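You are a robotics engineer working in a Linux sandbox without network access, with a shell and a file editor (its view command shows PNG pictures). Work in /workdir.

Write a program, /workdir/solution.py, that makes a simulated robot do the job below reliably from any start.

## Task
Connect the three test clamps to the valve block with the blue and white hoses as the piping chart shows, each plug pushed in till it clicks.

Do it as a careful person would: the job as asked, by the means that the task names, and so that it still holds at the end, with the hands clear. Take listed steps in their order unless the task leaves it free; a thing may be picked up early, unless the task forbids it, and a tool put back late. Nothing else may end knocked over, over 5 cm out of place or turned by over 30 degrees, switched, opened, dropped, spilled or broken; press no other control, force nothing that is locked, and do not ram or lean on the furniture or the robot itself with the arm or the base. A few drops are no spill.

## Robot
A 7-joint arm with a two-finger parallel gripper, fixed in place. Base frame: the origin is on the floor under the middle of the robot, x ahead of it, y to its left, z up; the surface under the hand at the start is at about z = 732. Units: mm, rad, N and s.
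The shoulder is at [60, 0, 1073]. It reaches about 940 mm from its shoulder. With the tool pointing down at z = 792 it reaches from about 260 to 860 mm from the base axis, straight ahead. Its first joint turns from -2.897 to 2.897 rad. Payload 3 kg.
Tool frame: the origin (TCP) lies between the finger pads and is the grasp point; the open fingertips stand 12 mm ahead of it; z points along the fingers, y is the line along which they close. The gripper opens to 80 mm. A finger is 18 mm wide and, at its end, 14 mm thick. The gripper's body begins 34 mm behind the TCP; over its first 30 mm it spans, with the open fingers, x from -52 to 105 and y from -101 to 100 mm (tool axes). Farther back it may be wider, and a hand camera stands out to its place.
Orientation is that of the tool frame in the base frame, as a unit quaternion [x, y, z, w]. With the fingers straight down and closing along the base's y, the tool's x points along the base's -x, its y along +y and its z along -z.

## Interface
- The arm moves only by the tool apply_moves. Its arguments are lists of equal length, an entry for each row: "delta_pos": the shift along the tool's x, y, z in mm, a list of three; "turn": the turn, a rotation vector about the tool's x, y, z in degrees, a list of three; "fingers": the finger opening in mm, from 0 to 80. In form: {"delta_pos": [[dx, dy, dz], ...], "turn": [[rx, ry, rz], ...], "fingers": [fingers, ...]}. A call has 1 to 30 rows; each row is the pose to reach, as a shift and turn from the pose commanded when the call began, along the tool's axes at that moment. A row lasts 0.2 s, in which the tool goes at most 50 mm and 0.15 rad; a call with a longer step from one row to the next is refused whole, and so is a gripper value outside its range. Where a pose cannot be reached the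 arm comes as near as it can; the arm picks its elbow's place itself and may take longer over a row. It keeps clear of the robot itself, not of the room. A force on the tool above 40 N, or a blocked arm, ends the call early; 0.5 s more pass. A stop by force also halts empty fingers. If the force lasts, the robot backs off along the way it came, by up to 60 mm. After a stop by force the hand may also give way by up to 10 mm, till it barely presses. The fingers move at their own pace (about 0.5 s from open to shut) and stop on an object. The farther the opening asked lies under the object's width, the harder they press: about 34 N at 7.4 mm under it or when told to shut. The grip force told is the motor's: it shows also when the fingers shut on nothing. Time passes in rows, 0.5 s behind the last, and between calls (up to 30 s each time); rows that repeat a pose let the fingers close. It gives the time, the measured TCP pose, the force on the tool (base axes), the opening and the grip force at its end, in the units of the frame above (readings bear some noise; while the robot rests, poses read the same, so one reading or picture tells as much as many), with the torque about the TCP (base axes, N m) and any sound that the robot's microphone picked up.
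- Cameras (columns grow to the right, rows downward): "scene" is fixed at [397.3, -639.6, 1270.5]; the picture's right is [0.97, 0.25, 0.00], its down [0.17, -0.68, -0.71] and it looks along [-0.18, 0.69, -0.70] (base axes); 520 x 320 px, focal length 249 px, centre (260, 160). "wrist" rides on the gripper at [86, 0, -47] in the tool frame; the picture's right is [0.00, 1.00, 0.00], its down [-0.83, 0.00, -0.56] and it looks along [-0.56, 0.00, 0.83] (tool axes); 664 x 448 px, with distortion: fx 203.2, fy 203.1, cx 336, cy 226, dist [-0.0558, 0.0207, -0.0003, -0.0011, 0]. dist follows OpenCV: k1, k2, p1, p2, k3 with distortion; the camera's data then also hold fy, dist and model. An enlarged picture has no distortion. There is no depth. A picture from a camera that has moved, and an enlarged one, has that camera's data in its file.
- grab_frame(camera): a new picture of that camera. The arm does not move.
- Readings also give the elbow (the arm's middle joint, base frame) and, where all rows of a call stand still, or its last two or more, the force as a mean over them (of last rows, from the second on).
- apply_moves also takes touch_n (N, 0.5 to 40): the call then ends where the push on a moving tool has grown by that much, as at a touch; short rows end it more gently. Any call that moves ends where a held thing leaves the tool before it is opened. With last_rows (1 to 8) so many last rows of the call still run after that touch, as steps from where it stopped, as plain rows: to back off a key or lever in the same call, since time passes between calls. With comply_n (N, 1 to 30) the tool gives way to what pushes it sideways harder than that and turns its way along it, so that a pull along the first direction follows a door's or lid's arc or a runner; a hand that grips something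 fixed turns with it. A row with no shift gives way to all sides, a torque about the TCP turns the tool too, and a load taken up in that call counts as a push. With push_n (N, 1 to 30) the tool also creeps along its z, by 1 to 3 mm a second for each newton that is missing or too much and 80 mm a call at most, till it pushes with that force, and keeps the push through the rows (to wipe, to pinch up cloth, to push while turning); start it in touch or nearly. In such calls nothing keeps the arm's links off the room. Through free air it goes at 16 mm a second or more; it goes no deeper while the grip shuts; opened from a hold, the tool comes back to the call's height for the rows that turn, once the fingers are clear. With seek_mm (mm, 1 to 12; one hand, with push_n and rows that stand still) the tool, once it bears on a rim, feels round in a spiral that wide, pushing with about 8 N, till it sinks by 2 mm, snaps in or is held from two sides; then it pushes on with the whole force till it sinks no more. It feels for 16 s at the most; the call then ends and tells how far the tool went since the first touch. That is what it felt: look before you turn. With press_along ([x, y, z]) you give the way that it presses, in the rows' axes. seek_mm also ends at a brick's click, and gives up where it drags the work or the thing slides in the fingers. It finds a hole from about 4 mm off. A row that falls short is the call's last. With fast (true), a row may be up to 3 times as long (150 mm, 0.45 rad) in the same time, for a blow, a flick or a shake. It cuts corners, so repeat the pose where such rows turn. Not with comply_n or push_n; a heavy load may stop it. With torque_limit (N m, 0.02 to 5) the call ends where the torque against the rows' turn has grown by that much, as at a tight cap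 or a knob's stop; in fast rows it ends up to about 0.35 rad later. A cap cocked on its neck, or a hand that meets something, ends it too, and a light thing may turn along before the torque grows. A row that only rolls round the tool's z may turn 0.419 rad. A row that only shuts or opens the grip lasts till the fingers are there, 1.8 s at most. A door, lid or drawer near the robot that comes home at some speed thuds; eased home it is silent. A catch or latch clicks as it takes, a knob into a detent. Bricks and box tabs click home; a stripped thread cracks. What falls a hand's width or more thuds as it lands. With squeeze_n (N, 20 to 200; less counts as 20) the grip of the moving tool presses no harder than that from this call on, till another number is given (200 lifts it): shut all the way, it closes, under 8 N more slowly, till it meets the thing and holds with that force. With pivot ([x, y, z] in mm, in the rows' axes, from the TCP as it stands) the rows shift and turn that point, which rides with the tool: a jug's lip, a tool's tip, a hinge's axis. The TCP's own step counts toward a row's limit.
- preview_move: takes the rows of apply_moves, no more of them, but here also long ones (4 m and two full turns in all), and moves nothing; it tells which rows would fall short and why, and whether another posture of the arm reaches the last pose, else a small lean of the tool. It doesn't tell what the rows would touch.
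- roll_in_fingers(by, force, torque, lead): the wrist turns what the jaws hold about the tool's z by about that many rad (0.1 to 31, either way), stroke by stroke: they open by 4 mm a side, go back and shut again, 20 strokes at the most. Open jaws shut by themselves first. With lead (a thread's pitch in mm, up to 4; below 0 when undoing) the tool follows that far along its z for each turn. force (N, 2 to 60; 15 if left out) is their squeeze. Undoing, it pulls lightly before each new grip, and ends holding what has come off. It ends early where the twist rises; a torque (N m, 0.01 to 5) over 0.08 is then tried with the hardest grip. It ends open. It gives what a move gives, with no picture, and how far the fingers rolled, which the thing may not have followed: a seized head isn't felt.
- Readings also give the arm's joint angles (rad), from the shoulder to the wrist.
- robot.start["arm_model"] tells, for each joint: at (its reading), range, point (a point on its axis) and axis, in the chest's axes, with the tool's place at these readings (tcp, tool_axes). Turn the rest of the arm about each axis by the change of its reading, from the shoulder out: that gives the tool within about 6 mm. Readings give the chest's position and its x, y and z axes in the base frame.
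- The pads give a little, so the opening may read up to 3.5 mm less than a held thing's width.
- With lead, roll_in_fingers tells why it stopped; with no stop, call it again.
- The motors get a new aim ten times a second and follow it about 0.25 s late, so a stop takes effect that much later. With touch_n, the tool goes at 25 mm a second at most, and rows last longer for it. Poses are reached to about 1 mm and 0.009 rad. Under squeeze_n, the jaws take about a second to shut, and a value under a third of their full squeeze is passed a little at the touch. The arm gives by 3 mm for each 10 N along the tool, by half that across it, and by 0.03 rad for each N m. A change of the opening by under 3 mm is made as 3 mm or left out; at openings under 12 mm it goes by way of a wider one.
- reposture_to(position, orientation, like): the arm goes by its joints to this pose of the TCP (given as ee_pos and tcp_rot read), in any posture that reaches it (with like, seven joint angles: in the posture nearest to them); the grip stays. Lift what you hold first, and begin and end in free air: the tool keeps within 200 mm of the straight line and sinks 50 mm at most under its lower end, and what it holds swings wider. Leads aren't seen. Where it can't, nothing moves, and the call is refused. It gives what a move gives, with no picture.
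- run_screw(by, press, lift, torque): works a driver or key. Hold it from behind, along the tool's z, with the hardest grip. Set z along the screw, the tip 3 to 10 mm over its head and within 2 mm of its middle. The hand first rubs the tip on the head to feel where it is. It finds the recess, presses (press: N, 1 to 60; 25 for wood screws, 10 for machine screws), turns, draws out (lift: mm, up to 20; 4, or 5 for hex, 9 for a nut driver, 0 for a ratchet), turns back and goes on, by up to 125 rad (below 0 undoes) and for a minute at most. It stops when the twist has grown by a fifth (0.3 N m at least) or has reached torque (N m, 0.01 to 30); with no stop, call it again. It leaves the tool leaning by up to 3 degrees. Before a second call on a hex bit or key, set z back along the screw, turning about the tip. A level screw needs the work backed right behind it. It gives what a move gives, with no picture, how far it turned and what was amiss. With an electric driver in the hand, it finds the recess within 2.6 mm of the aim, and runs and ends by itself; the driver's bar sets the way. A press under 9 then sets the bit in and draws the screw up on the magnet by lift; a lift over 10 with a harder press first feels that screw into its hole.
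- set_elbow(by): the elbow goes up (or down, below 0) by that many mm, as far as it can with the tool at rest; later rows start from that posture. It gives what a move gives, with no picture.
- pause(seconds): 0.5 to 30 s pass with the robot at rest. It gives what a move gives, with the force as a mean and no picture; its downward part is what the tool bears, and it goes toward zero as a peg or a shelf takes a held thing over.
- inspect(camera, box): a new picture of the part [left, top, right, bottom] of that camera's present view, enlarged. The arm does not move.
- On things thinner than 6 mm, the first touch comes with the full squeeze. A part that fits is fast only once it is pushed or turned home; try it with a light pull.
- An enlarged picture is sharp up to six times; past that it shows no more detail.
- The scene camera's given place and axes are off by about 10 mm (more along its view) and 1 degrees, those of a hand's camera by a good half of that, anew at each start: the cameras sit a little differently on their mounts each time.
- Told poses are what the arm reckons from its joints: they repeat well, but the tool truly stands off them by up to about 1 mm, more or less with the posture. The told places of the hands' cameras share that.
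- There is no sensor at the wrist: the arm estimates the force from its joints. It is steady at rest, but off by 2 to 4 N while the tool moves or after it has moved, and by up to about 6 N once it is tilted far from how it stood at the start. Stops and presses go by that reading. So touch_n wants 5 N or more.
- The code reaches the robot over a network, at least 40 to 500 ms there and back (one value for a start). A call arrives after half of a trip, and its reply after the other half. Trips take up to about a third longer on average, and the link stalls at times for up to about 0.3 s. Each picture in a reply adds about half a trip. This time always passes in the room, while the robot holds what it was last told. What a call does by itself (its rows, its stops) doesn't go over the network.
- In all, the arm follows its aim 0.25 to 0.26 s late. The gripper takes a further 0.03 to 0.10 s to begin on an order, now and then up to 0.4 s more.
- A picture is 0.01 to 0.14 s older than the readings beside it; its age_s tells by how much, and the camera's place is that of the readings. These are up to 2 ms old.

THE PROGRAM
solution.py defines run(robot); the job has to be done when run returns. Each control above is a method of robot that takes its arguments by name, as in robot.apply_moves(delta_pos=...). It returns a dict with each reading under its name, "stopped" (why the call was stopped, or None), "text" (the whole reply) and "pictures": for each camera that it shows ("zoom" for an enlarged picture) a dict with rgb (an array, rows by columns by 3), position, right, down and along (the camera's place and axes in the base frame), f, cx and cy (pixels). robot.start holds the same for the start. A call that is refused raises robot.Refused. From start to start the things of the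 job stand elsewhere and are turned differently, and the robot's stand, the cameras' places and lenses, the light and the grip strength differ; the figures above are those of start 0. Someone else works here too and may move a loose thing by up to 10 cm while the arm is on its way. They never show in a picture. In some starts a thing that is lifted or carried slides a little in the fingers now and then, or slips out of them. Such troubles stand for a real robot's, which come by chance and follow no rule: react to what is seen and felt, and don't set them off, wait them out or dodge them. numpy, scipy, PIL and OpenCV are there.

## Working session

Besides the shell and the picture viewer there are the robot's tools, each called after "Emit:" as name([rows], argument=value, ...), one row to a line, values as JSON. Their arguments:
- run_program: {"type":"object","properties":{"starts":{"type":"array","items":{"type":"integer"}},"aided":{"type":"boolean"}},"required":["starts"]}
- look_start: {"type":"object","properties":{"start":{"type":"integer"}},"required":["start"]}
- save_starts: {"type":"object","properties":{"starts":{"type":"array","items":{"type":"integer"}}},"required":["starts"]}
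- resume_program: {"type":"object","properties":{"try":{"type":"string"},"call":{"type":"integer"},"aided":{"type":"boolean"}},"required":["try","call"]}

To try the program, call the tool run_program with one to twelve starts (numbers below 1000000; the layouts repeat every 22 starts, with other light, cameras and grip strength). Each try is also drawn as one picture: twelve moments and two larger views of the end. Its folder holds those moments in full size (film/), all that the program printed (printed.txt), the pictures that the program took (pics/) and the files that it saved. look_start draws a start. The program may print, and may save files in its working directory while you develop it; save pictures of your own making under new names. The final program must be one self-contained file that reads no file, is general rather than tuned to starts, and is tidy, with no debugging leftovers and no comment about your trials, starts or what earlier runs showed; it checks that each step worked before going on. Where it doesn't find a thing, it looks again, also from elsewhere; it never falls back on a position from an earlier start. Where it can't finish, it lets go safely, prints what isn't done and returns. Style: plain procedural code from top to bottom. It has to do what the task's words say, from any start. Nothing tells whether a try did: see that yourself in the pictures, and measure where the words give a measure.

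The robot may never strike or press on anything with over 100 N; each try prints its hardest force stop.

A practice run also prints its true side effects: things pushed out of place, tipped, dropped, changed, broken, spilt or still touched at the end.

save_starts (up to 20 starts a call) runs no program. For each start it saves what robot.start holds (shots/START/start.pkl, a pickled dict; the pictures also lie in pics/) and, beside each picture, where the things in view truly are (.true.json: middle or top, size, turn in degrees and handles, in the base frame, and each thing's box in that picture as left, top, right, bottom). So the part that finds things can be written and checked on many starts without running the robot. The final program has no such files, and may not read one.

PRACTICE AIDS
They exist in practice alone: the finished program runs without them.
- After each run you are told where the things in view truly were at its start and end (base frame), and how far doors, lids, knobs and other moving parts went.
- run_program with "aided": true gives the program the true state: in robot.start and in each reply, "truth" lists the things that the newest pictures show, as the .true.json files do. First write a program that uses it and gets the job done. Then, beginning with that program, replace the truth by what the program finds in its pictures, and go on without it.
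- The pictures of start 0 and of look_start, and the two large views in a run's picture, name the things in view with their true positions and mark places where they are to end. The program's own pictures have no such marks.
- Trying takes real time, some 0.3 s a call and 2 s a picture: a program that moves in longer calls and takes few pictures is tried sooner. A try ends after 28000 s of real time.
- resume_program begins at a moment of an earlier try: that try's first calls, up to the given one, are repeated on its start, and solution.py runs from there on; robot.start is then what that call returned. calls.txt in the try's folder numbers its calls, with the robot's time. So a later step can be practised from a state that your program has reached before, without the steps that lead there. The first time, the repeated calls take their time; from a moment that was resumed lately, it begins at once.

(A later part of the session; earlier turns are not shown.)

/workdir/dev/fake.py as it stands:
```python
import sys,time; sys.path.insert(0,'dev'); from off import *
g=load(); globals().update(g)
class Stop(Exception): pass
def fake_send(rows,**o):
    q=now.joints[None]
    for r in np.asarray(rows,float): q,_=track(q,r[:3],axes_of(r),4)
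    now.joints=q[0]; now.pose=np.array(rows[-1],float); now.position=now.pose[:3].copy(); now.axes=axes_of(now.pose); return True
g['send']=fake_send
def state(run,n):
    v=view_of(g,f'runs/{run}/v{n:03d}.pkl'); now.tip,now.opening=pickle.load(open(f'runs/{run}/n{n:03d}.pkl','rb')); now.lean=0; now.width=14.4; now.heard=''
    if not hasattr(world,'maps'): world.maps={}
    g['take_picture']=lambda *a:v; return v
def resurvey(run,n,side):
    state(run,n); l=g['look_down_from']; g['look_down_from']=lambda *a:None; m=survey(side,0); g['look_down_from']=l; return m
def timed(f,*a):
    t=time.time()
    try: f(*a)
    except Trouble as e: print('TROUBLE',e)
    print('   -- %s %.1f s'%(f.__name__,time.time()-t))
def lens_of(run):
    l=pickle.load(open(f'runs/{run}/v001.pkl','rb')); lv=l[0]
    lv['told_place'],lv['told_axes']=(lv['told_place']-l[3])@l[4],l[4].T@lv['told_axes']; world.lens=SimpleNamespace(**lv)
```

```bash
cd /workdir; sed -n 1200,1540p solution.py
```

```text
            plugs = [plug for plug in maps.plugs if plug.colour == colour and (plug.covered > 140 or attempt > 1)]
            grip = choose_grip(maps, plugs)
            if grip:
                world.loose = [plug for plug in world.maps[world.side].plugs
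                               if plug is not grip[0] and plug is not grip[0].mate]
                return take_plug(*grip)
            if plugs and move_aside(maps, plugs, None, attempt > 0):
                break
    raise Trouble("no " + colour + " hose was found that can be taken")


def carry_back(anchor):
    """Brings the held plug low over a clear spot of the table, pointing away from its hose if the arm can do that."""
    spot = clear_spot(now.position, anchor)
    for turn, pitch in ((0, TILT), (45, TILT), (-45, TILT), (0, 20), (70, 20), (-70, 20), (180, 20)):
        pose = np.r_[spot[:3] + (TILT - pitch) * UP, spot[3] + turn, pitch, 0]
        if anchor is None:
            down = laying_out(pose, spot[3])
            way, care = best_way([way + down[1:] + [pose] for way in ways_to(down[0], 360.0)], now.width), {}
        else:
            ways, windings = tethered_ways(anchor, shifted(pose, 40 * UP))
            way, care = best_way([way + [pose] for way in ways], now.width, windings), {"touch_n": 19}
        if way:
            return go(*way[:-1], step=25.0, **care)
    return False


def let_go(anchor):
    """Sets down a plug that is still in the fingers, and lifts the open hand clear."""
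    note(now.robot.pause(seconds=0.5))
    if now.tip is not None and now.width > 3:
        if now.pose[4] < 30 or now.pose[2] > world.plate[2] + 90:
            rise(200.0)
            carry_back(anchor)
        if now.pose[4] > 15 and room_at(over(now.position, 20.0)) > 20:
            go(np.r_[over(now.pose, PLUG_RADIUS + GRIP_ABOVE + 2), now.pose[3:]], step=7.0, touch_n=8)
        world.laid = {anchor: from_tool(now.tip)}
    back_off(25.0)


def back_off(length):
    """Opens the fingers, draws them back and lifts the hand clear of the hoses."""
    now.tip = None
    open_fingers()
    rise(265.0, shifted(now.pose, -length * now.axes[:, 2]))


# ---------------------------------------------------------------- carrying and plugging in

def best_trail(port, yaw):
    """The heading along which to trail a hose from a port, and a cost for how badly its free plug would then lie.

    The hose leaves the hand on the side away from the camera, and only then bends towards the heading."""
    place = over(placed(world.plate, PORTS[port]), PLUG_RADIUS)
    side, start = side_of(place), place - 70 * heading(yaw)
    angles = world.plate[3] + side * np.arange(55.0, 121.0, 5.0)
    others = np.vstack([np.r_[plug.line, [plug.tip]] for plug in world.loose] + [np.zeros((1, 3))])
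    costs = []
    for angle in angles:
        spare = max(0, (place - start) @ heading(angle))
        plugs = [SimpleNamespace(tip=start + (reach + spare) * heading(angle), yaw=angle + side * bend)
                 for reach in (205, 245) for bend in (0, 30)]
        gaps = [np.linalg.norm(others - back_from_tip(plug, GRIP_BACK), axis=1).min() for plug in plugs]
        rooms = hand_room([grip_pose(plug) for plug in plugs], OPEN)
        x, y, _ = seen_from(world.plate, plugs[-1].tip)
        near_edge = ramp(x, -100, -180) + 2 * ramp(abs(y), 340, 200)
        crowded = np.mean(ramp(np.array(gaps), 55, 15) + 3 * ramp(rooms, 25, 0))
        costs.append(crowded + near_edge + abs(angle - angles.mean()) / 150
                     + ramp(abs(wrap(yaw + 180 - angle)), 60, 150) * 2 + failures_at(place + 280 * heading(angle)))
    return angles[np.argmin(costs)], 3 * min(costs)


def carry_first(ports):
    """Lifts a hose by the held plug, lays its other end on the table and brings the plug over one of some ports.

    Gives that port, and a pose on the way to it in which no other hose hides the plug."""
    ways, costs, goals = [], [], []
    for port in ports:
        for yaw, cost in roomy_yaws(port):
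            trail, trail_cost = best_trail(port, yaw)
            goal = plugging_pose(port, yaw, NOSE)
            # A hose that has to bend round the hand is drawn in less when the hand comes in low.
            low = np.interp(abs(wrap(yaw + 180 - trail)), (50, 80), (200, PORTS[port][2] + 56))
            laying = [np.r_[in_reach(over(goal[:3] + out * heading(trail), height)), goal[3:]]
                      for out, height in ((290, 420), (290, 320), (140, low + 45), (0, low))]
            places = [in_reach(over(now.pose, 420.0))]
            if side_of(now.position) != side_of(laying[0][:3]):
                places += [in_reach(placed(world.plate, (-30, y * side_of(now.position), 600))) for y in (180, 0, -260)]
            found = [way + laying[1:] + [goal] for way in swings(now.pose, *places, end=laying[0])]
            ways += found
            costs += [cost + trail_cost] * len(found)
            goals += [(port, trail)] * len(found)
    way = best_way(ways, now.width, np.array(costs))
    if not way:
        raise Trouble("there is no way to port " + ports[0])
    port, trail = goals[[other is way for other in ways].index(True)]
    place = placed(world.plate, PORTS[port])
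    world.laid = {port: place - 70 * heading(way[-1][3]) + 210 * heading(trail)}
    world.trail = place + 280 * heading(trail)
    if not (go(*way[:-4], step=35.0, rest=2) and go(*way[-4:-1], step=25.0)):
        raise Trouble("the plug was held up or lost on its way")
    return port, way[-3]


def carry_second(port, anchor):
    """Brings the held plug high over a port while its hose hangs from the anchor port. Gives what carry_first gives."""
    ways, costs = [], []
    for yaw, cost in roomy_yaws(port):
        goal = plugging_pose(port, yaw, NOSE)
        found, windings = tethered_ways(anchor, np.r_[over(goal, 235.0), goal[3:]])
        ways, costs = ways + [way + [goal] for way in found], np.r_[costs, cost + windings]
    way = best_way(ways, now.width, costs)
    if not way:
        raise Trouble("there is no way to port " + port)
    if not go(*way[:-1], step=30.0, touch_n=19):
        raise Trouble("the plug was held up or lost on its way")
    return port, shifted(way[-2], 55 * UP)


def depth_in(port):
    return (placed(world.plate, PORTS[port]) - from_tool(now.tip))[2]


def feel_for_hole(reach):
    note(now.robot.apply_moves(delta_pos=[[0, 0, 0]] * 2, turn=[[0, 0, 0]] * 2, fingers=[0.0] * 2,
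                               push_n=12, press_along=(-UP @ now.axes).tolist(), seek_mm=reach))
    count_from_here()


def tilt_to_spare(port, yaw):
    """By how many degrees the hand may sink backwards while the plug goes in."""
    tilts = np.arange(0, 12.5, 0.5)
    room = hand_room([plugging_pose(port, yaw, NOSE + 2, now.lean - tilt) for tilt in tilts], 15.0)
    return 0.5 * np.count_nonzero(np.minimum.accumulate(room)[1:] > 1)


def way_down(port, yaw, back):
    """Poses that lower the held plug behind a port and then bring it forward, under hoses that arch over it."""
    hover = plugging_pose(port, yaw, -6.0)
    for above in (8, 20, 35, 50, 70):
        low = shifted(hover, back * heading(yaw) + above * UP)
        way = [np.r_[low[:2], max(now.pose[2], low[2]), low[3:]], low, hover]
        if hand_room(steps_along(way, 10.0), 15.0).min() > 1:
            break
    return way


def wipe(port, yaw, across):
    """Draws the held plug's tip to and fro just over a port, which pushes off a hose that has sunk onto it."""
    middle = plugging_pose(port, yaw, -2.5)
    outward = np.sign(PORTS[port][0]) * heading(world.plate[3] + across)
    ends = [shifted(middle, reach * outward) for reach in (20, -22)]
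    go(middle, step=4.0, touch_n=7)
    for end in ends:
        if hand_room([end], 15.0)[0] > 1:
            go(end, step=6.0, touch_n=7)
    return go(plugging_pose(port, yaw, -6.0), step=10.0, rest=2)


def push_home(port, yaw, free):
    """Pushes the plug on till it clicks, rocking it and easing it sideways to where nothing binds it."""
    offset, aim = (now.position - plugging_pose(port, yaw, 0.0)[:3]) * (1, 1, 0), 15.5
    lowest = now.lean - tilt_to_spare(port, yaw)
    for rock in (0, 0, 4, 4, 7):
        for angle in (0, rock, max(-rock, lowest), 0) if rock else (0,):
            if not go(shifted(plugging_pose(port, yaw, aim, angle), offset), step=4.0, turn=2.0, rest=2 * (angle == 0)):
                return
            if clicked():
                go(shifted(plugging_pose(port, yaw, depth_in(port) + 5.0, angle), offset))
                return
        push = now.force - free
        if depth_in(port) > 13.5:
            return
        offset[:2] += np.clip(push[:2] / 3.5, -2, 2)
        aim += np.clip((25 - push[2]) / 2.5, -1.5, 3.0)


def clicked():
    return "snap" in now.heard or "click" in now.heard


def plug_in(port, aloft):
    """Finds the port's hole with the held plug, pushes the plug in till it clicks and lets go of it."""
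    yaw = now.pose[3]
    world.shunned.append(approach_mark(port, yaw))
    approaches = [(0.0, 3.5, None), (55.0, 5.0, 0), (85.0, 6.0, 90)]    # the later ones get past hoses over the port
    for trust in (0.23, 0.35, 0.3):
        back, reach, across = approaches[0]
        if not plug_sits_well(True, trust):
            pose = now.pose
            if not (go(aloft, step=10.0, touch_n=15) and plug_sits_well(True, trust) and go(pose, step=25.0)):
                raise Trouble("the plug does not sit well in the fingers")
        if now.lean > tilt_to_spare(port, yaw) + 3:
            raise Trouble("the plug has shifted in the fingers")
        now.lean, now.heard = min(now.lean, tilt_to_spare(port, yaw)), ""
        down = go(*way_down(port, yaw, back), step=20.0, rest=2, **({"touch_n": 20} if back else {}))
        if not (down and (across is None or wipe(port, yaw, across))):
            raise Trouble("the plug was held up or lost over port " + port)
        settle()
        free = now.force
        go(plugging_pose(port, yaw, 8.0), step=4.0, touch_n=7)
        if depth_in(port) < -1.5:    # other hoses bear up the hand
            free = now.force
            go(plugging_pose(port, yaw, 8.0), step=4.0, touch_n=8)
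        if -5.0 < depth_in(port) < 2.5:
            feel_for_hole(reach)
        if 2.5 <= depth_in(port) < 12.0:
            push_home(port, yaw, free)
        elif depth_in(port) < 2.5:
            approaches.pop(0)
        go(np.r_[now.position, now.pose[3:]])
        if clicked():
            break
        if now.width < 8:
            raise Trouble("the plug slipped out over port " + port)
        rise(150.0)
    else:
        raise Trouble("the plug did not click into port " + port)
    world.plugged.add(port)
    back_off(75.0)


# ---------------------------------------------------------------- the job

def fit_next_plug(valve, clamp, colour):
    """Fits one plug of a line's hose: an outer one first, as its hose then reaches out to bare table."""
    outer, inner = sorted((valve, clamp), key=lambda port: -abs(PORTS[port][1]))
    anchor = next((port for port in (outer, inner) if port in world.plugged), None)
    world.side = int(np.sign(PORTS[outer][1]))
    try:
        if anchor is None:
            take_loose_hose(colour)
        elif not take_free_end(colour, anchor):
            world.shunned.append(world.trail)
            unplug(anchor)
            anchor = None
        if anchor is None:
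            plug_in(*carry_first([outer, inner] if PORTS[inner][1] / PORTS[outer][1] > 0.5 else [outer]))
        else:
            plug_in(*carry_second(inner if anchor == outer else outer, anchor))
            world.shunned = []
    except (Trouble, now.robot.Refused) as trouble:
        print(f"{valve} to {clamp}: {trouble}; trying again")
        let_go(anchor if anchor in world.plugged else None)


def check_ports():
    """Looks at the ports from above and strikes off those whose plug has come out."""
    now.popped = False
    for x, y in ((0, 90), (-40, 0), (0, -90)):
        look_down_from(x, y, 400)
        view = take_picture(placed(world.plate, corners((-100, 100), (-170, 170), (55,))))
        for port in [port for port in world.plugged if shows_hole(view, port)]:
            world.plugged.remove(port)
            world.laid = {}


def raised_plugs():
    """Looks at the ports from low down for plugs that are not home; gives how much of each one's nose shows."""
    shown = dict.fromkeys(PORTS, 0.0)
    for side in (1, -1):
        look_down_from(30, side * 270, 480)
        for x, yaw in ((-140, 155), (5, 136)):
            way = best_way(ways_to(view_from((x, side * 340, 165), side * yaw, -18), 150.0), now.opening)
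            if not (way and go(*way, step=30.0, rest=2)):
                continue
            for row in (VALVE_PORTS, CLAMP_PORTS):
                near = [port for port in row if side * row[port][1] > 0]
                around = [row[port] + corners((-15, 15), (0,), (-10, 30)) for port in near]
                view = take_picture(placed(world.plate, np.vstack(around)))
                shown.update({port: max(shown[port], nose_shown(view, port)) for port in near})
        rise(265.0)
    return {port: length for port, length in shown.items() if length > 0.3}


def refit(port, shown, anew):
    """Pushes in a plug that stands in its port without being home, or draws it out and plugs it in anew."""
    line = next(line[:2] for line in world.lines if port in line)
    world.side, world.loose = int(np.sign(PORTS[line[0]][1] + PORTS[line[1]][1])), []
    depth = max(NOSE - shown - 1.5, 4.0)
    try:
        if anew:
            draw_out(port, depth)
            plug_in(port, shifted(now.pose, 170 * UP))
        else:
            grip_in_port(port, depth)
            expect_plug(0.0)
            push_home(port, now.pose[3], now.force)
            go(np.r_[now.position, now.pose[3:]])
            back_off(75.0)
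    except (Trouble, now.robot.Refused) as trouble:
        print(f"{line[0]} to {line[1]}: {trouble}; trying again")
        let_go(line[port == line[0]])


def lines_left():
    """The lines that are not connected, those that are half done first."""
    lines = [line for line in world.lines if not set(line[:2]) <= world.plugged]
    return sorted(lines, key=lambda line: world.plugged.isdisjoint(line[:2]))


def run(robot):
    begin(robot)
    try:
        find_plate()
        world.lines = read_chart()
    except (Trouble, robot.Refused) as trouble:
        print("No hose is connected:", trouble)
        return
    refitted = []
    for _ in range(60):
        try:
            if now.popped:
                check_ports()
            if lines_left():
                fit_next_plug(*lines_left()[0])
                continue
            raised = raised_plugs()
            check_ports()
            port = min(raised, key=refitted.count, default=None)
            if lines_left():
                continue
            if port is None or refitted.count(port) > 2:
                print("Not home: " + ", ".join(raised) if raised else "All six hoses are connected.")
                return
            refitted.append(port)
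            refit(port, raised[port], refitted.count(port) > 1 and raised[port] > 1)
        except (Trouble, robot.Refused) as trouble:
            print(trouble)
            now.tip = None
            open_fingers()
    go(np.r_[over(now.pose, 300.0), now.pose[3:]], step=10.0, touch_n=15)
    left = ", ".join(f"{valve} to {clamp}" for valve, clamp, _ in lines_left())
    print("Not connected: " + left if left else "All plugs clicked in, but the last look at the ports is missing.")
```

```bash
cd /workdir; rm -rf /tmp/src_059; cp -r src /tmp/src_059; cp solution.py /tmp/solution_059.py; md5sum solution.py
```

```text
3fdec27fbaabf8eab80822e15939fcf0  solution.py
```

Emit:
run_program(starts=[1541,1548,1550,1551,1555,1556,1557,1558,1559,1560,1561,1546])

```text
start 1541: the program ran to its end; ended at 957 s after 370 calls; force stops 0; side effects: none; picture: runs/059_start1541/film.png
truly, at the start (base frame, mm): blue test hose middle [533.0, 273.0, 724.0]; blue hose plug middle [629.0, 323.0, 728.0], turned -152.0 degrees; blue hose plug middle [649.0, 286.0, 728.0], turned -153.0 degrees; blue test hose middle [666.0, 507.0, 724.0]; blue hose plug middle [779.0, 498.0, 728.0], turned 165.0 degrees; blue hose plug middle [768.0, 458.0, 728.0], turned 165.0 degrees; blue test hose middle [686.0, -237.0, 724.0]; blue hose plug middle [797.0, -261.0, 728.0], turned 157.0 degrees; blue hose plug middle [780.0, -300.0, 728.0], turned 157.0 degrees; white test hose middle [692.0, 374.0, 724.0]; white hose plug middle [805.0, 364.0, 728.0], turned 164.0 degrees; white hose plug middle [793.0, 323.0, 728.0], turned 164.0 degrees; white test hose middle [600.0, -161.0, 724.0]; white hose plug middle [717.0, -153.0, 728.0], turned 158.0 degrees; white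 hose plug middle [701.0, -192.0, 728.0], turned 156.0 degrees; white test hose middle [618.0, -323.0, 724.0]
truly, at the end (base frame, mm): blue test hose middle [634.0, 167.0, 859.0]; blue hose plug middle [538.0, 192.0, 794.0], turned -109.0 degrees; blue hose plug middle [672.0, 74.0, 783.0], turned -162.0 degrees; blue test hose middle [641.0, 88.0, 825.0]; blue hose plug middle [538.0, 74.0, 794.0], turned -142.0 degrees; blue hose plug middle [672.0, 174.0, 783.0], turned -58.0 degrees; blue test hose middle [615.0, -3.0, 886.0]; blue hose plug middle [672.0, -26.0, 783.0], turned -88.0 degrees; blue hose plug middle [538.0, -44.0, 794.0], turned -154.0 degrees; white test hose middle [586.0, 113.0, 870.0]; white hose plug middle [672.0, 126.0, 783.0], turned -61.0 degrees; white hose plug middle [538.0, 26.0, 794.0], turned -110.0 degrees; white test hose middle [596.0, -36.0, 872.0]; white hose plug middle [672.0, -75.0, 783.0], turned -59.0 degrees; white hose plug middle [538.0, -92.0, 794.0], turned -164.0 degrees; white test hose middle [622.0, 111.0, 874.0]
2A to X OUT: the plug was taken badly; trying again
All six hoses are connected.

start 1548: the program ran to its end; ended at 1147 s after 490 calls; force stops 0; side effects: none; picture: runs/059_start1548/film.png
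truly, at the start (base frame, mm): blue test hose middle [584.0, 231.0, 724.0]; blue hose plug middle [696.0, 247.0, 728.0], turned 177.0 degrees; blue hose plug middle [694.0, 205.0, 728.0], turned 177.0 degrees; blue test hose middle [626.0, 410.0, 724.0]; blue hose plug middle [734.0, 442.0, 728.0], turned -174.0 degrees; blue hose plug middle [739.0, 401.0, 728.0], turned -174.0 degrees; blue test hose middle [611.0, -312.0, 726.0]; blue hose plug middle [720.0, -288.0, 728.0], turned 2.0 degrees; blue hose plug middle [725.0, -329.0, 728.0], turned -179.0 degrees; white test hose middle [564.0, 318.0, 724.0]; white hose plug middle [676.0, 345.0, 728.0], turned -175.0 degrees; white hose plug middle [674.0, 308.0, 728.0], turned -177.0 degrees; white test hose middle [622.0, -259.0, 726.0]; white hose plug middle [721.0, -202.0, 728.0], turned -161.0 degrees; white hose plug middle [734.0, -242.0, 728.0], turned -157.0 degrees; white test hose middle [713.0, -456.0, 724.0]
truly, at the end (base frame, mm): blue test hose middle [642.0, 115.0, 842.0]; blue hose plug middle [538.0, 142.0, 794.0], turned -115.0 degrees; blue hose plug middle [672.0, 24.0, 783.0], turned -118.0 degrees; blue test hose middle [573.0, 133.0, 827.0]; blue hose plug middle [672.0, 124.0, 783.0], turned -58.0 degrees; blue hose plug middle [538.0, 24.0, 794.0], turned -110.0 degrees; blue test hose middle [617.0, -64.0, 891.0]; blue hose plug middle [672.0, -77.0, 783.0], turned -36.0 degrees; blue hose plug middle [538.0, -94.0, 794.0], turned -169.0 degrees; white test hose middle [582.0, 68.0, 817.0]; white hose plug middle [538.0, -24.0, 794.0], turned -98.0 degrees; white hose plug middle [672.0, 76.0, 783.0], turned -60.0 degrees; white test hose middle [616.0, -98.0, 881.0]; white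 hose plug middle [672.0, -124.0, 783.0], turned -30.0 degrees; white hose plug middle [538.0, -142.0, 794.0], turned 122.0 degrees; white test hose middle [632.0, 54.0, 859.0]
2B to X IN: the plug did not click into port X IN; trying again
All six hoses are connected.

start 1550: the program ran to its end; ended at 3354 s after 1296 calls; force stops 1, the hardest at 42 N; side effects: none; picture: runs/059_start1550/film.png
truly, at the start (base frame, mm): blue test hose middle [56.0, 576.0, 724.0]; blue hose plug middle [153.0, 635.0, 728.0], turned -159.0 degrees; blue hose plug middle [168.0, 596.0, 728.0], turned -159.0 degrees; blue test hose middle [89.0, 742.0, 724.0]; blue hose plug middle [181.0, 808.0, 728.0], turned -155.0 degrees; blue hose plug middle [199.0, 770.0, 728.0], turned -155.0 degrees; blue test hose middle [546.0, 259.0, 726.0]; blue hose plug middle [628.0, 338.0, 728.0], turned -106.0 degrees; blue hose plug middle [651.0, 303.0, 728.0], turned -141.0 degrees; white test hose middle [-1.0, 651.0, 725.0]; white hose plug middle [88.0, 722.0, 728.0], turned 28.0 degrees; white hose plug middle [108.0, 685.0, 728.0], turned -152.0 degrees; white test hose middle [474.0, 267.0, 726.0]; white hose plug middle [519.0, 351.0, 728.0], turned -154.0 degrees; white hose plug middle [537.0, 313.0, 728.0], turned 160.0 degrees; white test hose middle [665.0, 121.0, 724.0]
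truly, at the end (base frame, mm): blue test hose middle [260.0, 569.0, 848.0]; blue hose plug middle [174.0, 516.0, 794.0], turned -95.0 degrees; blue hose plug middle [352.0, 528.0, 783.0], turned -130.0 degrees; blue test hose middle [202.0, 525.0, 833.0]; blue hose plug middle [281.0, 598.0, 783.0], turned -15.0 degrees; blue hose plug middle [258.0, 432.0, 797.0], turned -27.0 degrees; blue test hose middle [363.0, 407.0, 738.0]; blue hose plug middle [280.0, 489.0, 740.0], turned 152.0 degrees; blue hose plug middle [273.0, 465.0, 740.0], turned 125.0 degrees; white test hose middle [288.0, 463.0, 839.0]; white hose plug middle [315.0, 564.0, 783.0], turned 52.0 degrees; white hose plug middle [291.0, 399.0, 794.0], turned -23.0 degrees; white test hose middle [280.0, 457.0, 855.0]; white hose plug middle [386.0, 494.0, 784.0], turned 10.0 degrees; white hose plug middle [208.0, 482.0, 795.0], turned -75.0 degrees; white test hose middle [382.0, 885.0, 743.0]
trying again
3A to Z OUT: no blue hose was found that can be taken; trying again
3A to Z OUT: no blue hose was found that can be taken; trying again
3A to Z OUT: no blue hose was found that can be taken; trying again
3A to Z OUT: no blue hose was found that can be taken; trying again
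3A to Z OUT: no blue hose was found that can be taken; trying again
3A to Z OUT: no blue hose was found that can be taken; trying again
3A to Z OUT: no blue hose was found that can be taken; trying again
3A to Z OUT: no blue hose was found that can be taken; trying again
3A to Z OUT: no blue hose was found that can be taken; trying again
3A to Z OUT: no blue hose was found that can be taken; trying again
3A to Z OUT: no blue hose was found that can be taken; trying again
3A to Z OUT: no blue hose was found that can be taken; trying again
3A to Z OUT: no blue hose was found that can be taken; trying again
3A to Z OUT: no blue hose was found that can be taken; trying again
3A to Z OUT: no blue hose was found that can be taken; trying again
3A to Z OUT: no blue hose was found that can be taken; trying again
3A to Z OUT: no blue hose was found that can be taken; trying again
3A to Z OUT: no blue hose was found that can be taken; trying again
3A to Z OUT: no blue hose was found that can be taken; trying again
3A to Z OUT: no blue hose was found that can be taken; trying again
3A to Z OUT: no blue hose was found that can be taken; trying again
3A to Z OUT: no blue hose was found that can be taken; trying again
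3A to Z OUT: no blue hose was found that can be taken; trying again
3A to Z OUT: no blue hose was found that can be taken; trying again
3A to Z OUT: no blue hose was found that can be taken; trying again
3A to Z OUT: no blue hose was found that can be taken; trying again
3A to Z OUT: no blue hose was found that can be taken; trying again
3A to Z OUT: no blue hose was found that can be taken; trying again
3A to Z OUT: no blue hose was found that can be taken; trying again
3A to Z OUT: no blue hose was found that can be taken; trying again
3A to Z OUT: no blue hose was found that can be taken; trying again
3A to Z OUT: no blue hose was found that can be taken; trying again
3A to Z OUT: no blue hose was found that can be taken; trying again
3A to Z OUT: no blue hose was found that can be taken; trying again
3A to Z OUT: no blue hose was found that can be taken; trying again
3A to Z OUT: no blue hose was found that can be taken; trying again
Not connected: 3A to Z OUT, 3B to Z IN

start 1551: the program ran to its end; ended at 1155 s after 402 calls; force stops 0; side effects: none; picture: runs/059_start1551/film.png
truly, at the start (base frame, mm): blue test hose middle [286.0, 565.0, 729.0]; blue hose plug middle [338.0, 640.0, 728.0], turned -21.0 degrees; blue hose plug middle [389.0, 537.0, 728.0], turned -80.0 degrees; blue test hose middle [21.0, 599.0, 724.0]; blue hose plug middle [35.0, 711.0, 728.0], turned -108.0 degrees; blue hose plug middle [75.0, 699.0, 728.0], turned -108.0 degrees; blue test hose middle [664.0, 232.0, 724.0]; blue hose plug middle [672.0, 346.0, 728.0], turned -105.0 degrees; blue hose plug middle [713.0, 335.0, 728.0], turned -105.0 degrees; white test hose middle [144.0, 607.0, 724.0]; white hose plug middle [240.0, 667.0, 728.0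], turned -159.0 degrees; white hose plug middle [255.0, 628.0, 728.0], turned -159.0 degrees; white test hose middle [481.0, 127.0, 724.0]; white hose plug middle [534.0, 227.0, 728.0], turned -129.0 degrees; white hose plug middle [567.0, 200.0, 728.0], turned -129.0 degrees; white test hose middle [628.0, -50.0, 724.0]
truly, at the end (base frame, mm): blue test hose middle [293.0, 435.0, 828.0]; blue hose plug middle [388.0, 421.0, 783.0], turned -65.0 degrees; blue hose plug middle [209.0, 410.0, 794.0], turned 110.0 degrees; blue test hose middle [361.0, 385.0, 800.0]; blue hose plug middle [293.0, 327.0, 794.0], turned -64.0 degrees; blue hose plug middle [317.0, 492.0, 783.0], turned -10.0 degrees; blue test hose middle [395.0, 327.0, 885.0]; blue hose plug middle [458.0, 351.0, 783.0], turned 14.0 degrees; blue hose plug middle [376.0, 243.0, 794.0], turned -106.0 degrees; white test hose middle [288.0, 396.0, 837.0]; white hose plug middle [351.0, 458.0, 783.0], turned -75.0 degrees; white hose plug middle [327.0, 293.0, 794.0], turned -125.0 degrees; white test hose middle [436.0, 290.0, 889.0]; white hose plug middle [492.0, 317.0, 783.0], turned 15.0 degrees; white hose plug middle [410.0, 210.0, 794.0], turned -122.0 degrees; white test hose middle [329.0, 398.0, 840.0]
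2A to X OUT: the plug is not where it was seen; trying again
All six hoses are connected.

start 1555: the program ran to its end; ended at 1074 s after 420 calls; force stops 0; side effects: none; picture: runs/059_start1555/film.png
truly, at the start (base frame, mm): blue test hose middle [491.0, 209.0, 724.0]; blue hose plug middle [586.0, 234.0, 728.0], turned -136.0 degrees; blue hose plug middle [606.0, 197.0, 728.0], turned -156.0 degrees; blue test hose middle [490.0, 443.0, 724.0]; blue hose plug middle [602.0, 425.0, 728.0], turned 160.0 degrees; blue hose plug middle [588.0, 385.0, 728.0], turned 160.0 degrees; blue test hose middle [480.0, -284.0, 724.0]; blue hose plug middle [593.0, -278.0, 728.0], turned 172.0 degrees; blue hose plug middle [588.0, -320.0, 728.0], turned 172.0 degrees; white test hose middle [569.0, 258.0, 724.0]; white hose plug middle [662.0, 282.0, 728.0], turned -148.0 degrees; white hose plug middle [684.0, 246.0, 728.0], turned -148.0 degrees; white test hose middle [385.0, -292.0, 727.0]; white hose plug middle [484.0, -238.0, 728.0], turned 18.0 degrees; white hose plug middle [497.0, -278.0, 728.0], turned 17.0 degrees; white test hose middle [541.0, -450.0, 724.0]
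truly, at the end (base frame, mm): blue test hose middle [473.0, 86.0, 871.0]; blue hose plug middle [522.0, 24.0, 783.0], turned 119.0 degrees; blue hose plug middle [388.0, 142.0, 794.0], turned -124.0 degrees; blue test hose middle [452.0, 91.0, 871.0]; blue hose plug middle [522.0, 124.0, 783.0], turned -112.0 degrees; blue hose plug middle [388.0, 24.0, 794.0], turned -116.0 degrees; blue test hose middle [460.0, -45.0, 884.0]; blue hose plug middle [522.0, -76.0, 783.0], turned -33.0 degrees; blue hose plug middle [388.0, -94.0, 794.0], turned -121.0 degrees; white test hose middle [507.0, -8.0, 843.0]; white hose plug middle [522.0, 76.0, 783.0], turned -114.0 degrees; white hose plug middle [388.0, -24.0, 794.0], turned -84.0 degrees; white test hose middle [459.0, -92.0, 883.0]; white hose plug middle [522.0, -124.0, 783.0], turned -28.0 degrees; white hose plug middle [388.0, -142.0, 794.0], turned -135.0 degrees; white test hose middle [478.0, 62.0, 877.0]
1B to Y IN: the plug was taken badly; trying again
1B to Y IN: the plug was taken badly; trying again
All six hoses are connected.

start 1556: the program ran to its end; ended at 1303 s after 540 calls; force stops 1, the hardest at 40 N; side effects: none; picture: runs/059_start1556/film.png
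truly, at the start (base frame, mm): blue test hose middle [246.0, 554.0, 724.0]; blue hose plug middle [323.0, 619.0, 728.0], turned -131.0 degrees; blue hose plug middle [355.0, 591.0, 728.0], turned -134.0 degrees; blue test hose middle [148.0, 782.0, 724.0]; blue hose plug middle [256.0, 817.0, 728.0], turned -173.0 degrees; blue hose plug middle [261.0, 775.0, 728.0], turned -173.0 degrees; blue test hose middle [482.0, 76.0, 724.0]; blue hose plug middle [572.0, 146.0, 728.0], turned -150.0 degrees; blue hose plug middle [591.0, 108.0, 728.0], turned -155.0 degrees; white test hose middle [241.0, 651.0, 724.0]; white hose plug middle [303.0, 746.0, 728.0], turned -133.0 degrees; white hose plug middle [333.0, 717.0, 728.0], turned -133.0 degrees; white test hose middle [505.0, 166.0, 724.0]; white hose plug middle [578.0, 252.0, 728.0], turned -140.0 degrees; white hose plug middle [606.0, 220.0, 728.0], turned -140.0 degrees; white test hose middle [637.0, 77.0, 724.0]
truly, at the end (base frame, mm): blue test hose middle [311.0, 462.0, 852.0]; blue hose plug middle [209.0, 410.0, 794.0], turned -81.0 degrees; blue hose plug middle [387.0, 422.0, 784.0], turned -112.0 degrees; blue test hose middle [361.0, 384.0, 799.0]; blue hose plug middle [293.0, 326.0, 794.0], turned -23.0 degrees; blue hose plug middle [317.0, 492.0, 783.0], turned -12.0 degrees; blue test hose middle [402.0, 323.0, 889.0]; blue hose plug middle [458.0, 350.0, 783.0], turned -4.0 degrees; blue hose plug middle [376.0, 243.0, 794.0], turned -111.0 degrees; white test hose middle [304.0, 390.0, 878.0]; white hose plug middle [351.0, 458.0, 783.0], turned -67.0 degrees; white hose plug middle [327.0, 293.0, 794.0], turned -26.0 degrees; white test hose middle [435.0, 290.0, 888.0]; white hose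 plug middle [493.0, 316.0, 783.0], turned 26.0 degrees; white hose plug middle [410.0, 209.0, 794.0], turned -122.0 degrees; white test hose middle [317.0, 421.0, 863.0]
1A to Y OUT: the plug slipped out; trying again
2B to X IN: the plug does not sit well in the fingers; trying again
2B to X IN: the plug was taken badly; trying again
2B to X IN: the plug was taken badly; trying again
2B to X IN: the plug was taken badly; trying again
2B to X IN: the plug was taken badly; trying again
2B to X IN: the plug was taken badly; trying again
2B to X IN: the plug was taken badly; trying again
2B to X IN: the plug was taken badly; trying again
2B to X IN: the plug was taken badly; trying again
All six hoses are connected.

start 1557: the program ran to its end; ended at 1789 s after 689 calls; force stops 0; side effects: none; picture: runs/059_start1557/film.png
truly, at the start (base frame, mm): blue test hose middle [449.0, 257.0, 724.0]; blue hose plug middle [557.0, 239.0, 728.0], turned 162.0 degrees; blue hose plug middle [550.0, 199.0, 728.0], turned 159.0 degrees; blue test hose middle [453.0, 388.0, 724.0]; blue hose plug middle [529.0, 475.0, 728.0], turned -142.0 degrees; blue hose plug middle [553.0, 441.0, 728.0], turned -144.0 degrees; blue test hose middle [572.0, -314.0, 724.0]; blue hose plug middle [671.0, -259.0, 728.0], turned -161.0 degrees; blue hose plug middle [684.0, -299.0, 728.0], turned -161.0 degrees; white test hose middle [454.0, 269.0, 729.0]; white hose plug middle [538.0, 334.0, 728.0], turned -74.0 degrees; white hose plug middle [576.0, 287.0, 728.0], turned 14.0 degrees; white test hose middle [427.0, -221.0, 724.0]; white hose plug middle [540.0, -200.0, 728.0], turned 176.0 degrees; white hose plug middle [537.0, -241.0, 728.0], turned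 176.0 degrees; white test hose middle [493.0, -455.0, 724.0]
truly, at the end (base frame, mm): blue test hose middle [488.0, 106.0, 843.0]; blue hose plug middle [388.0, 142.0, 794.0], turned 143.0 degrees; blue hose plug middle [522.0, 24.0, 783.0], turned -113.0 degrees; blue test hose middle [417.0, 126.0, 799.0]; blue hose plug middle [388.0, 24.0, 794.0], turned -48.0 degrees; blue hose plug middle [522.0, 124.0, 783.0], turned -113.0 degrees; blue test hose middle [436.0, -65.0, 878.0]; blue hose plug middle [388.0, -94.0, 794.0], turned -30.0 degrees; blue hose plug middle [522.0, -76.0, 783.0], turned -140.0 degrees; white test hose middle [443.0, 23.0, 872.0]; white hose plug middle [522.0, 76.0, 783.0], turned -114.0 degrees; white hose plug middle [388.0, -24.0, 794.0], turned -41.0 degrees; white test hose middle [463.0, -99.0, 887.0]; white hose plug middle [522.0, -123.0, 783.0], turned -61.0 degrees; white hose plug middle [388.0, -142.0, 794.0], turned -129.0 degrees; white test hose middle [480.0, 83.0, 855.0]
2A to X OUT: the plug did not click into port X OUT; trying again
2B to X IN: the plug does not sit well in the fingers; trying again
2B to X IN: the plug did not click into port X IN; trying again
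2B to X IN: the plug was taken badly; trying again
2B to X IN: the plug was taken badly; trying again
2B to X IN: the plug was taken badly; trying again
All six hoses are connected.

start 1558: the program ran to its end; ended at 949 s after 384 calls; force stops 0; side effects: none; picture: runs/059_start1558/film.png
truly, at the start (base frame, mm): blue test hose middle [201.0, 593.0, 724.0]; blue hose plug middle [266.0, 687.0, 728.0], turned -135.0 degrees; blue hose plug middle [295.0, 657.0, 728.0], turned -135.0 degrees; blue test hose middle [-86.0, 690.0, 724.0]; blue hose plug middle [-12.0, 776.0, 728.0], turned -142.0 degrees; blue hose plug middle [14.0, 742.0, 728.0], turned -142.0 degrees; blue test hose middle [601.0, 276.0, 724.0]; blue hose plug middle [624.0, 390.0, 728.0], turned -131.0 degrees; blue hose plug middle [655.0, 361.0, 728.0], turned -134.0 degrees; white test hose middle [88.0, 652.0, 724.0]; white hose plug middle [175.0, 725.0, 728.0], turned -151.0 degrees; white hose plug middle [196.0, 689.0, 728.0], turned -151.0 degrees; white test hose middle [512.0, 214.0, 724.0]; white hose plug middle [550.0, 322.0, 728.0], turned -120.0 degrees; white hose plug middle [586.0, 301.0, 728.0], turned -123.0 degrees; white test hose middle [690.0, 233.0, 724.0]
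truly, at the end (base frame, mm): blue test hose middle [297.0, 518.0, 875.0]; blue hose plug middle [209.0, 481.0, 794.0], turned -65.0 degrees; blue hose plug middle [388.0, 492.0, 783.0], turned -75.0 degrees; blue test hose middle [360.0, 456.0, 804.0]; blue hose plug middle [293.0, 397.0, 794.0], turned -67.0 degrees; blue hose plug middle [317.0, 562.0, 783.0], turned -68.0 degrees; blue test hose middle [371.0, 397.0, 862.0]; blue hose plug middle [458.0, 422.0, 783.0], turned -50.0 degrees; blue hose plug middle [376.0, 314.0, 794.0], turned -111.0 degrees; white test hose middle [306.0, 465.0, 874.0]; white hose plug middle [351.0, 529.0, 783.0], turned -70.0 degrees; white hose plug middle [327.0, 363.0, 794.0], turned -38.0 degrees; white test hose middle [435.0, 363.0, 887.0]; white hose plug middle [492.0, 388.0, 783.0], turned 14.0 degrees; white hose plug middle [410.0, 280.0, 794.0], turned -120.0 degrees; white test hose middle [316.0, 450.0, 865.0]
All six hoses are connected.

start 1559: the program ran to its end; ended at 1076 s after 432 calls; force stops 0; side effects: none; picture: runs/059_start1559/film.png
truly, at the start (base frame, mm): blue test hose middle [527.0, 388.0, 727.0]; blue hose plug middle [639.0, 378.0, 728.0], turned 161.0 degrees; blue hose plug middle [626.0, 338.0, 728.0], turned 164.0 degrees; blue test hose middle [546.0, 507.0, 724.0]; blue hose plug middle [659.0, 517.0, 728.0], turned 174.0 degrees; blue hose plug middle [655.0, 475.0, 728.0], turned 174.0 degrees; blue test hose middle [537.0, -219.0, 724.0]; blue hose plug middle [635.0, -160.0, 728.0], turned -160.0 degrees; blue hose plug middle [649.0, -200.0, 728.0], turned -160.0 degrees; white test hose middle [398.0, 374.0, 724.0]; white hose plug middle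 [485.0, 447.0, 728.0], turned -151.0 degrees; white hose plug middle [505.0, 410.0, 728.0], turned -150.0 degrees; white test hose middle [349.0, -154.0, 724.0]; white hose plug middle [453.0, -108.0, 728.0], turned -167.0 degrees; white hose plug middle [463.0, -149.0, 728.0], turned -167.0 degrees; white test hose middle [593.0, -317.0, 724.0]
truly, at the end (base frame, mm): blue test hose middle [403.0, 201.0, 824.0]; blue hose plug middle [522.0, 224.0, 783.0], turned -57.0 degrees; blue hose plug middle [388.0, 124.0, 794.0], turned -64.0 degrees; blue test hose middle [487.0, 214.0, 859.0]; blue hose plug middle [388.0, 242.0, 794.0], turned -110.0 degrees; blue hose plug middle [522.0, 124.0, 783.0], turned -104.0 degrees; blue test hose middle [454.0, 65.0, 873.0]; blue hose plug middle [522.0, 24.0, 783.0], turned -101.0 degrees; blue hose plug middle [388.0, 6.0, 793.0], turned -131.0 degrees; white test hose middle [416.0, 171.0, 841.0]; white hose plug middle [522.0, 176.0, 783.0], turned -59.0 degrees; white hose plug middle [388.0, 76.0, 794.0], turned -68.0 degrees; white test hose middle [471.0, -32.0, 886.0]; white hose plug middle [522.0, -24.0, 783.0], turned 21.0 degrees; white hose plug middle [388.0, -43.0, 794.0], turned 151.0 degrees; white test hose middle [478.0, 157.0, 861.0]
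All six hoses are connected.

start 1560: the program ran to its end; ended at 1368 s after 518 calls; force stops 0; side effects: none; picture: runs/059_start1560/film.png
truly, at the start (base frame, mm): blue test hose middle [255.0, 667.0, 730.0]; blue hose plug middle [324.0, 730.0, 728.0], turned -115.0 degrees; blue hose plug middle [361.0, 711.0, 728.0], turned -113.0 degrees; blue test hose middle [51.0, 698.0, 724.0]; blue hose plug middle [80.0, 808.0, 728.0], turned -115.0 degrees; blue hose plug middle [118.0, 790.0, 728.0], turned -115.0 degrees; blue test hose middle [561.0, 242.0, 726.0]; blue hose plug middle [660.0, 295.0, 728.0], turned -169.0 degrees; blue hose plug middle [675.0, 256.0, 728.0], turned -166.0 degrees; white test hose middle [195.0, 604.0, 724.0]; white hose plug middle [266.0, 693.0, 728.0], turned -141.0 degrees; white hose plug middle [293.0, 661.0, 728.0], turned -98.0 degrees; white test hose middle [474.0, 239.0, 725.0]; white hose plug middle [538.0, 334.0, 728.0], turned -135.0 degrees; white hose plug middle [565.0, 304.0, 728.0], turned 45.0 degrees; white test hose middle [612.0, 145.0, 724.0]
truly, at the end (base frame, mm): blue test hose middle [453.0, 370.0, 799.0]; blue hose plug middle [376.0, 314.0, 794.0], turned -108.0 degrees; blue hose plug middle [458.0, 421.0, 783.0], turned -156.0 degrees; blue test hose middle [247.0, 504.0, 834.0]; blue hose plug middle [317.0, 563.0, 783.0], turned -15.0 degrees; blue hose plug middle [293.0, 397.0, 794.0], turned -61.0 degrees; blue test hose middle [297.0, 504.0, 843.0]; blue hose plug middle [388.0, 492.0, 783.0], turned -70.0 degrees; blue hose plug middle [209.0, 481.0, 794.0], turned -70.0 degrees; white test hose middle [336.0, 433.0, 882.0]; white hose plug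 middle [327.0, 363.0, 794.0], turned 112.0 degrees; white hose plug middle [351.0, 529.0, 783.0], turned 97.0 degrees; white test hose middle [334.0, 481.0, 844.0]; white hose plug middle [421.0, 458.0, 783.0], turned -70.0 degrees; white hose plug middle [243.0, 447.0, 794.0], turned -71.0 degrees; white test hose middle [471.0, 338.0, 890.0]
2A to X OUT: the plug was taken badly; trying again
2B to X IN: the plug was taken badly; trying again
3A to Z OUT: the plug did not click into port 3A; trying again
3A to Z OUT: the plug was taken badly; trying again
All six hoses are connected.

start 1561: the program ran to its end; ended at 14 s after 16 calls; force stops 0; side effects: none; picture: runs/059_start1561/film.png
truly, at the start (base frame, mm): blue test hose middle [205.0, 545.0, 726.0]; blue hose plug middle [289.0, 622.0, 728.0], turned -89.0 degrees; blue hose plug middle [309.0, 587.0, 728.0], turned -148.0 degrees; blue test hose middle [88.0, 683.0, 724.0]; blue test hose middle [723.0, 268.0, 724.0]; blue hose plug middle [782.0, 365.0, 728.0], turned -131.0 degrees; blue hose plug middle [814.0, 338.0, 728.0], turned -131.0 degrees; white test hose middle [152.0, 575.0, 726.0]; white test hose middle [572.0, 247.0, 724.0]; white hose plug middle [648.0, 334.0, 728.0], turned -147.0 degrees; white hose plug middle [671.0, 298.0, 728.0], turned -147.0 degrees; white test hose middle [758.0, 204.0, 724.0]; white hose plug middle [825.0, 296.0, 728.0], turned -137.0 degrees; white hose plug middle [853.0, 265.0, 728.0], turned -138.0 degrees; piping chart middle [644.0, 577.0, 853.0], turned -47.0 degrees
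truly, at the end (base frame, mm): blue test hose middle [205.0, 545.0, 726.0]; blue hose plug middle [289.0, 622.0, 728.0], turned -89.0 degrees; blue hose plug middle [309.0, 587.0, 728.0], turned -148.0 degrees; blue test hose middle [88.0, 683.0, 724.0]; blue hose plug middle [133.0, 787.0, 728.0], turned -124.0 degrees; blue hose plug middle [168.0, 763.0, 728.0], turned -124.0 degrees; blue test hose middle [723.0, 268.0, 724.0]; blue hose plug middle [782.0, 365.0, 728.0], turned -131.0 degrees; blue hose plug middle [814.0, 338.0, 728.0], turned -131.0 degrees; white test hose middle [152.0, 575.0, 726.0]; white hose plug middle [187.0, 684.0, 728.0], turned -123.0 degrees; white hose plug middle [223.0, 662.0, 728.0], turned -121.0 degrees; white test hose middle [572.0, 247.0, 724.0]; white hose plug middle [648.0, 334.0, 728.0], turned -147.0 degrees; white hose plug middle [671.0, 298.0, 728.0], turned -147.0 degrees; white test hose middle [758.0, 204.0, 724.0]
No hose is connected: the chart could not be read

start 1546: the program ran to its end; ended at 1372 s after 473 calls; force stops 0; side effects: none; picture: runs/059_start1546/film.png
truly, at the start (base frame, mm): blue test hose middle [334.0, 274.0, 724.0]; blue hose plug middle [440.0, 313.0, 728.0], turned -170.0 degrees; blue hose plug middle [447.0, 272.0, 728.0], turned -170.0 degrees; blue test hose middle [514.0, 439.0, 724.0]; blue hose plug middle [621.0, 477.0, 728.0], turned -171.0 degrees; blue hose plug middle [628.0, 436.0, 728.0], turned -171.0 degrees; blue test hose middle [472.0, -237.0, 726.0]; blue hose plug middle [584.0, -246.0, 728.0], turned 163.0 degrees; blue hose plug middle [574.0, -287.0, 728.0], turned 166.0 degrees; white test hose middle [545.0, 361.0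, 724.0]; white hose plug middle [659.0, 355.0, 728.0], turned 166.0 degrees; white hose plug middle [649.0, 314.0, 728.0], turned 166.0 degrees; white test hose middle [450.0, -174.0, 729.0]; white hose plug middle [562.0, -153.0, 728.0], turned 162.0 degrees; white hose plug middle [542.0, -190.0, 728.0], turned 147.0 degrees; white test hose middle [445.0, -412.0, 724.0]
truly, at the end (base frame, mm): blue test hose middle [458.0, 149.0, 882.0]; blue hose plug middle [388.0, 192.0, 794.0], turned 60.0 degrees; blue hose plug middle [522.0, 74.0, 783.0], turned -178.0 degrees; blue test hose middle [417.0, 173.0, 808.0]; blue hose plug middle [388.0, 74.0, 794.0], turned -9.0 degrees; blue hose plug middle [522.0, 174.0, 783.0], turned -60.0 degrees; blue test hose middle [422.0, -73.0, 791.0]; blue hose plug middle [522.0, -26.0, 783.0], turned 41.0 degrees; blue hose plug middle [388.0, -44.0, 794.0], turned 24.0 degrees; white test hose middle [434.0, 123.0, 858.0]; white hose plug middle [388.0, 26.0, 794.0], turned -55.0 degrees; white hose plug middle [522.0, 126.0, 783.0], turned -114.0 degrees; white test hose middle [460.0, -32.0, 854.0]; white hose plug middle [388.0, -91.0, 794.0], turned 52.0 degrees; white hose plug middle [522.0, -74.0, 783.0], turned -135.0 degrees; white test hose middle [445.0, 116.0, 871.0]
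3A to Z OUT: the fingers did not close on a hose; trying again
3A to Z OUT: the fingers did not close on a hose; trying again
3A to Z OUT: the fingers did not close on a hose; trying again
3A to Z OUT: the fingers did not close on a hose; trying again
3A to Z OUT: the fingers did not close on a hose; trying again
3A to Z OUT: the fingers did not close on a hose; trying again
All six hoses are connected.
```

```bash
cd /workdir; cat runs/059_start1561/calls.txt; ls runs/059_start1561/pics; cat dev/mv.py; cat dev/rebuild.py; ls dev; head -30 runs/059_start1550/printed.txt
```

```text
1 1.8 s apply_moves
2 1.9 s grab_frame
3 5.6 s apply_moves
4 5.7 s inspect
5 7.3 s apply_moves
6 7.5 s inspect
7 8.8 s apply_moves
8 8.8 s inspect
9 10.2 s apply_moves
10 10.2 s inspect
11 11.6 s apply_moves
12 11.7 s inspect
13 12.7 s apply_moves
14 12.8 s inspect
15 13.8 s apply_moves
16 13.9 s inspect
000_scene.json
000_scene.png
000_wrist.json
000_wrist.png
002_wrist.json
002_wrist.png
005_zoom.json
005_zoom.png
007_zoom.json
007_zoom.png
009_zoom.json
009_zoom.png
011_zoom.json
011_zoom.png
014_zoom.json
014_zoom.png
016_zoom.json
016_zoom.png
018_zoom.json
018_zoom.png
import sys,pickle,cv2,numpy as np,re
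out,cols,sc=sys.argv[1],int(sys.argv[2]),float(sys.argv[3]); ims=[]
for f in sys.argv[4:]:
    im=cv2.imread(f) if f.endswith('png') else pickle.load(open(f,'rb'))[0]['rgb'][...,::-1]
    im=cv2.resize(im,None,fx=sc,fy=sc,interpolation=cv2.INTER_AREA if sc<1 else cv2.INTER_CUBIC)
    cv2.putText(im,re.sub(r'.*start|\.p..','',f),(3,14),0,.5,(0,255,255),1); ims.append(im)
h=max(i.shape[0] for i in ims); w=max(i.shape[1] for i in ims)
M=np.zeros((h*-(-len(ims)//cols),w*cols,3),np.uint8)
for k,i in enumerate(ims): M[k//cols*h:k//cols*h+i.shape[0],k%cols*w:k%cols*w+i.shape[1]]=i
cv2.imwrite(out,M)
"""rebuild(run,start): world state of a final-build run from its first pictures"""
import sys,json,glob,os,pickle; sys.path.insert(0,'dev')
from fake import *
from PIL import Image
def pic(run,n):
    f=glob.glob(f'runs/{run}/pics/{n:03d}_*.json')[0]; d=json.load(open(f)); d['rgb']=np.array(Image.open(f[:-4]+'png').convert('RGB'))
    return camera_of(d)
def numbers(run): return sorted(int(os.path.basename(f).split('_')[0]) for f in glob.glob(f'runs/{run}/pics/*.json'))[2:]
def rebuild(run,start):
    g['VERBOSE']=False
    begin(SimpleNamespace(start=pickle.load(open(f'shots/{start}/start.pkl','rb'))))
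    it=iter(numbers(run)); g['take_picture']=lambda *a:pic(run,next(it))
    find_plate(); world.lines=read_chart(); g['VERBOSE']=True
def look(run,n,side):
    v=pic(run,n); g['take_picture']=lambda *a:v
    return survey(side,0)
cal0.pkl
dbg.py
e1.py
e10.py
e11.py
e2.py
e3.py
e4.py
e5.py
e6.py
e7.py
e8.py
e9.py
f.sh
fake.py
film.py
geo1.py
lb.py
lc.py
lg.py
lib0.py
mont.py
mv.py
off.py
perc.py
pf.py
plist.py
portzoom.py
rebuild.py
rect.py
resume.py
resume2.py
s1.py
t1.py
t10.py
t11.py
t12.py
t13.py
t14.py
t15.py
t16.py
t17.py
t18.py
t19.py
t2.py
t20.py
t21.py
t22.py
t23.py
t24.py
t25.py
t26.py
t27.py
t28.py
t29.py
t3.py
t30.py
t31.py
t32.py
t33.py
t4.py
t40.py
t41.py
t42.py
t43.py
t44.py
t45.py
t46.py
t47.py
t48.py
t49.py
t5.py
t50.py
t51.py
t52.py
t53.py
t54.py
t55.py
t56.py
t57.py
t58.py
t6.py
t7.py
t8.py
t9.py
vs.py
2B to X IN: the plug was held up or lost on its way; trying again
2B to X IN: the hand was held up on its way; trying again
2B to X IN: the fingers did not close on a hose; trying again
2B to X IN: the plug was taken badly; trying again
3A to Z OUT: no blue hose was found that can be taken; trying again
3A to Z OUT: no blue hose was found that can be taken; trying again
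3A to Z OUT: no blue hose was found that can be taken; trying again
3A to Z OUT: no blue hose was found that can be taken; trying again
3A to Z OUT: no blue hose was found that can be taken; trying again
3A to Z OUT: no blue hose was found that can be taken; trying again
3A to Z OUT: no blue hose was found that can be taken; trying again
3A to Z OUT: no blue hose was found that can be taken; trying again
3A to Z OUT: no blue hose was found that can be taken; trying again
3A to Z OUT: no blue hose was found that can be taken; trying again
3A to Z OUT: no blue hose was found that can be taken; trying again
3A to Z OUT: no blue hose was found that can be taken; trying again
3A to Z OUT: no blue hose was found that can be taken; trying again
3A to Z OUT: no blue hose was found that can be taken; trying again
3A to Z OUT: no blue hose was found that can be taken; trying again
3A to Z OUT: no blue hose was found that can be taken; trying again
3A to Z OUT: no blue hose was found that can be taken; trying again
3A to Z OUT: no blue hose was found that can be taken; trying again
3A to Z OUT: no blue hose was found that can be taken; trying again
3A to Z OUT: no blue hose was found that can be taken; trying again
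3A to Z OUT: no blue hose was found that can be taken; trying again
3A to Z OUT: no blue hose was found that can be taken; trying again
3A to Z OUT: no blue hose was found that can be taken; trying again
3A to Z OUT: no blue hose was found that can be taken; trying again
3A to Z OUT: no blue hose was found that can be taken; trying again
3A to Z OUT: no blue hose was found that can be taken; trying again
```

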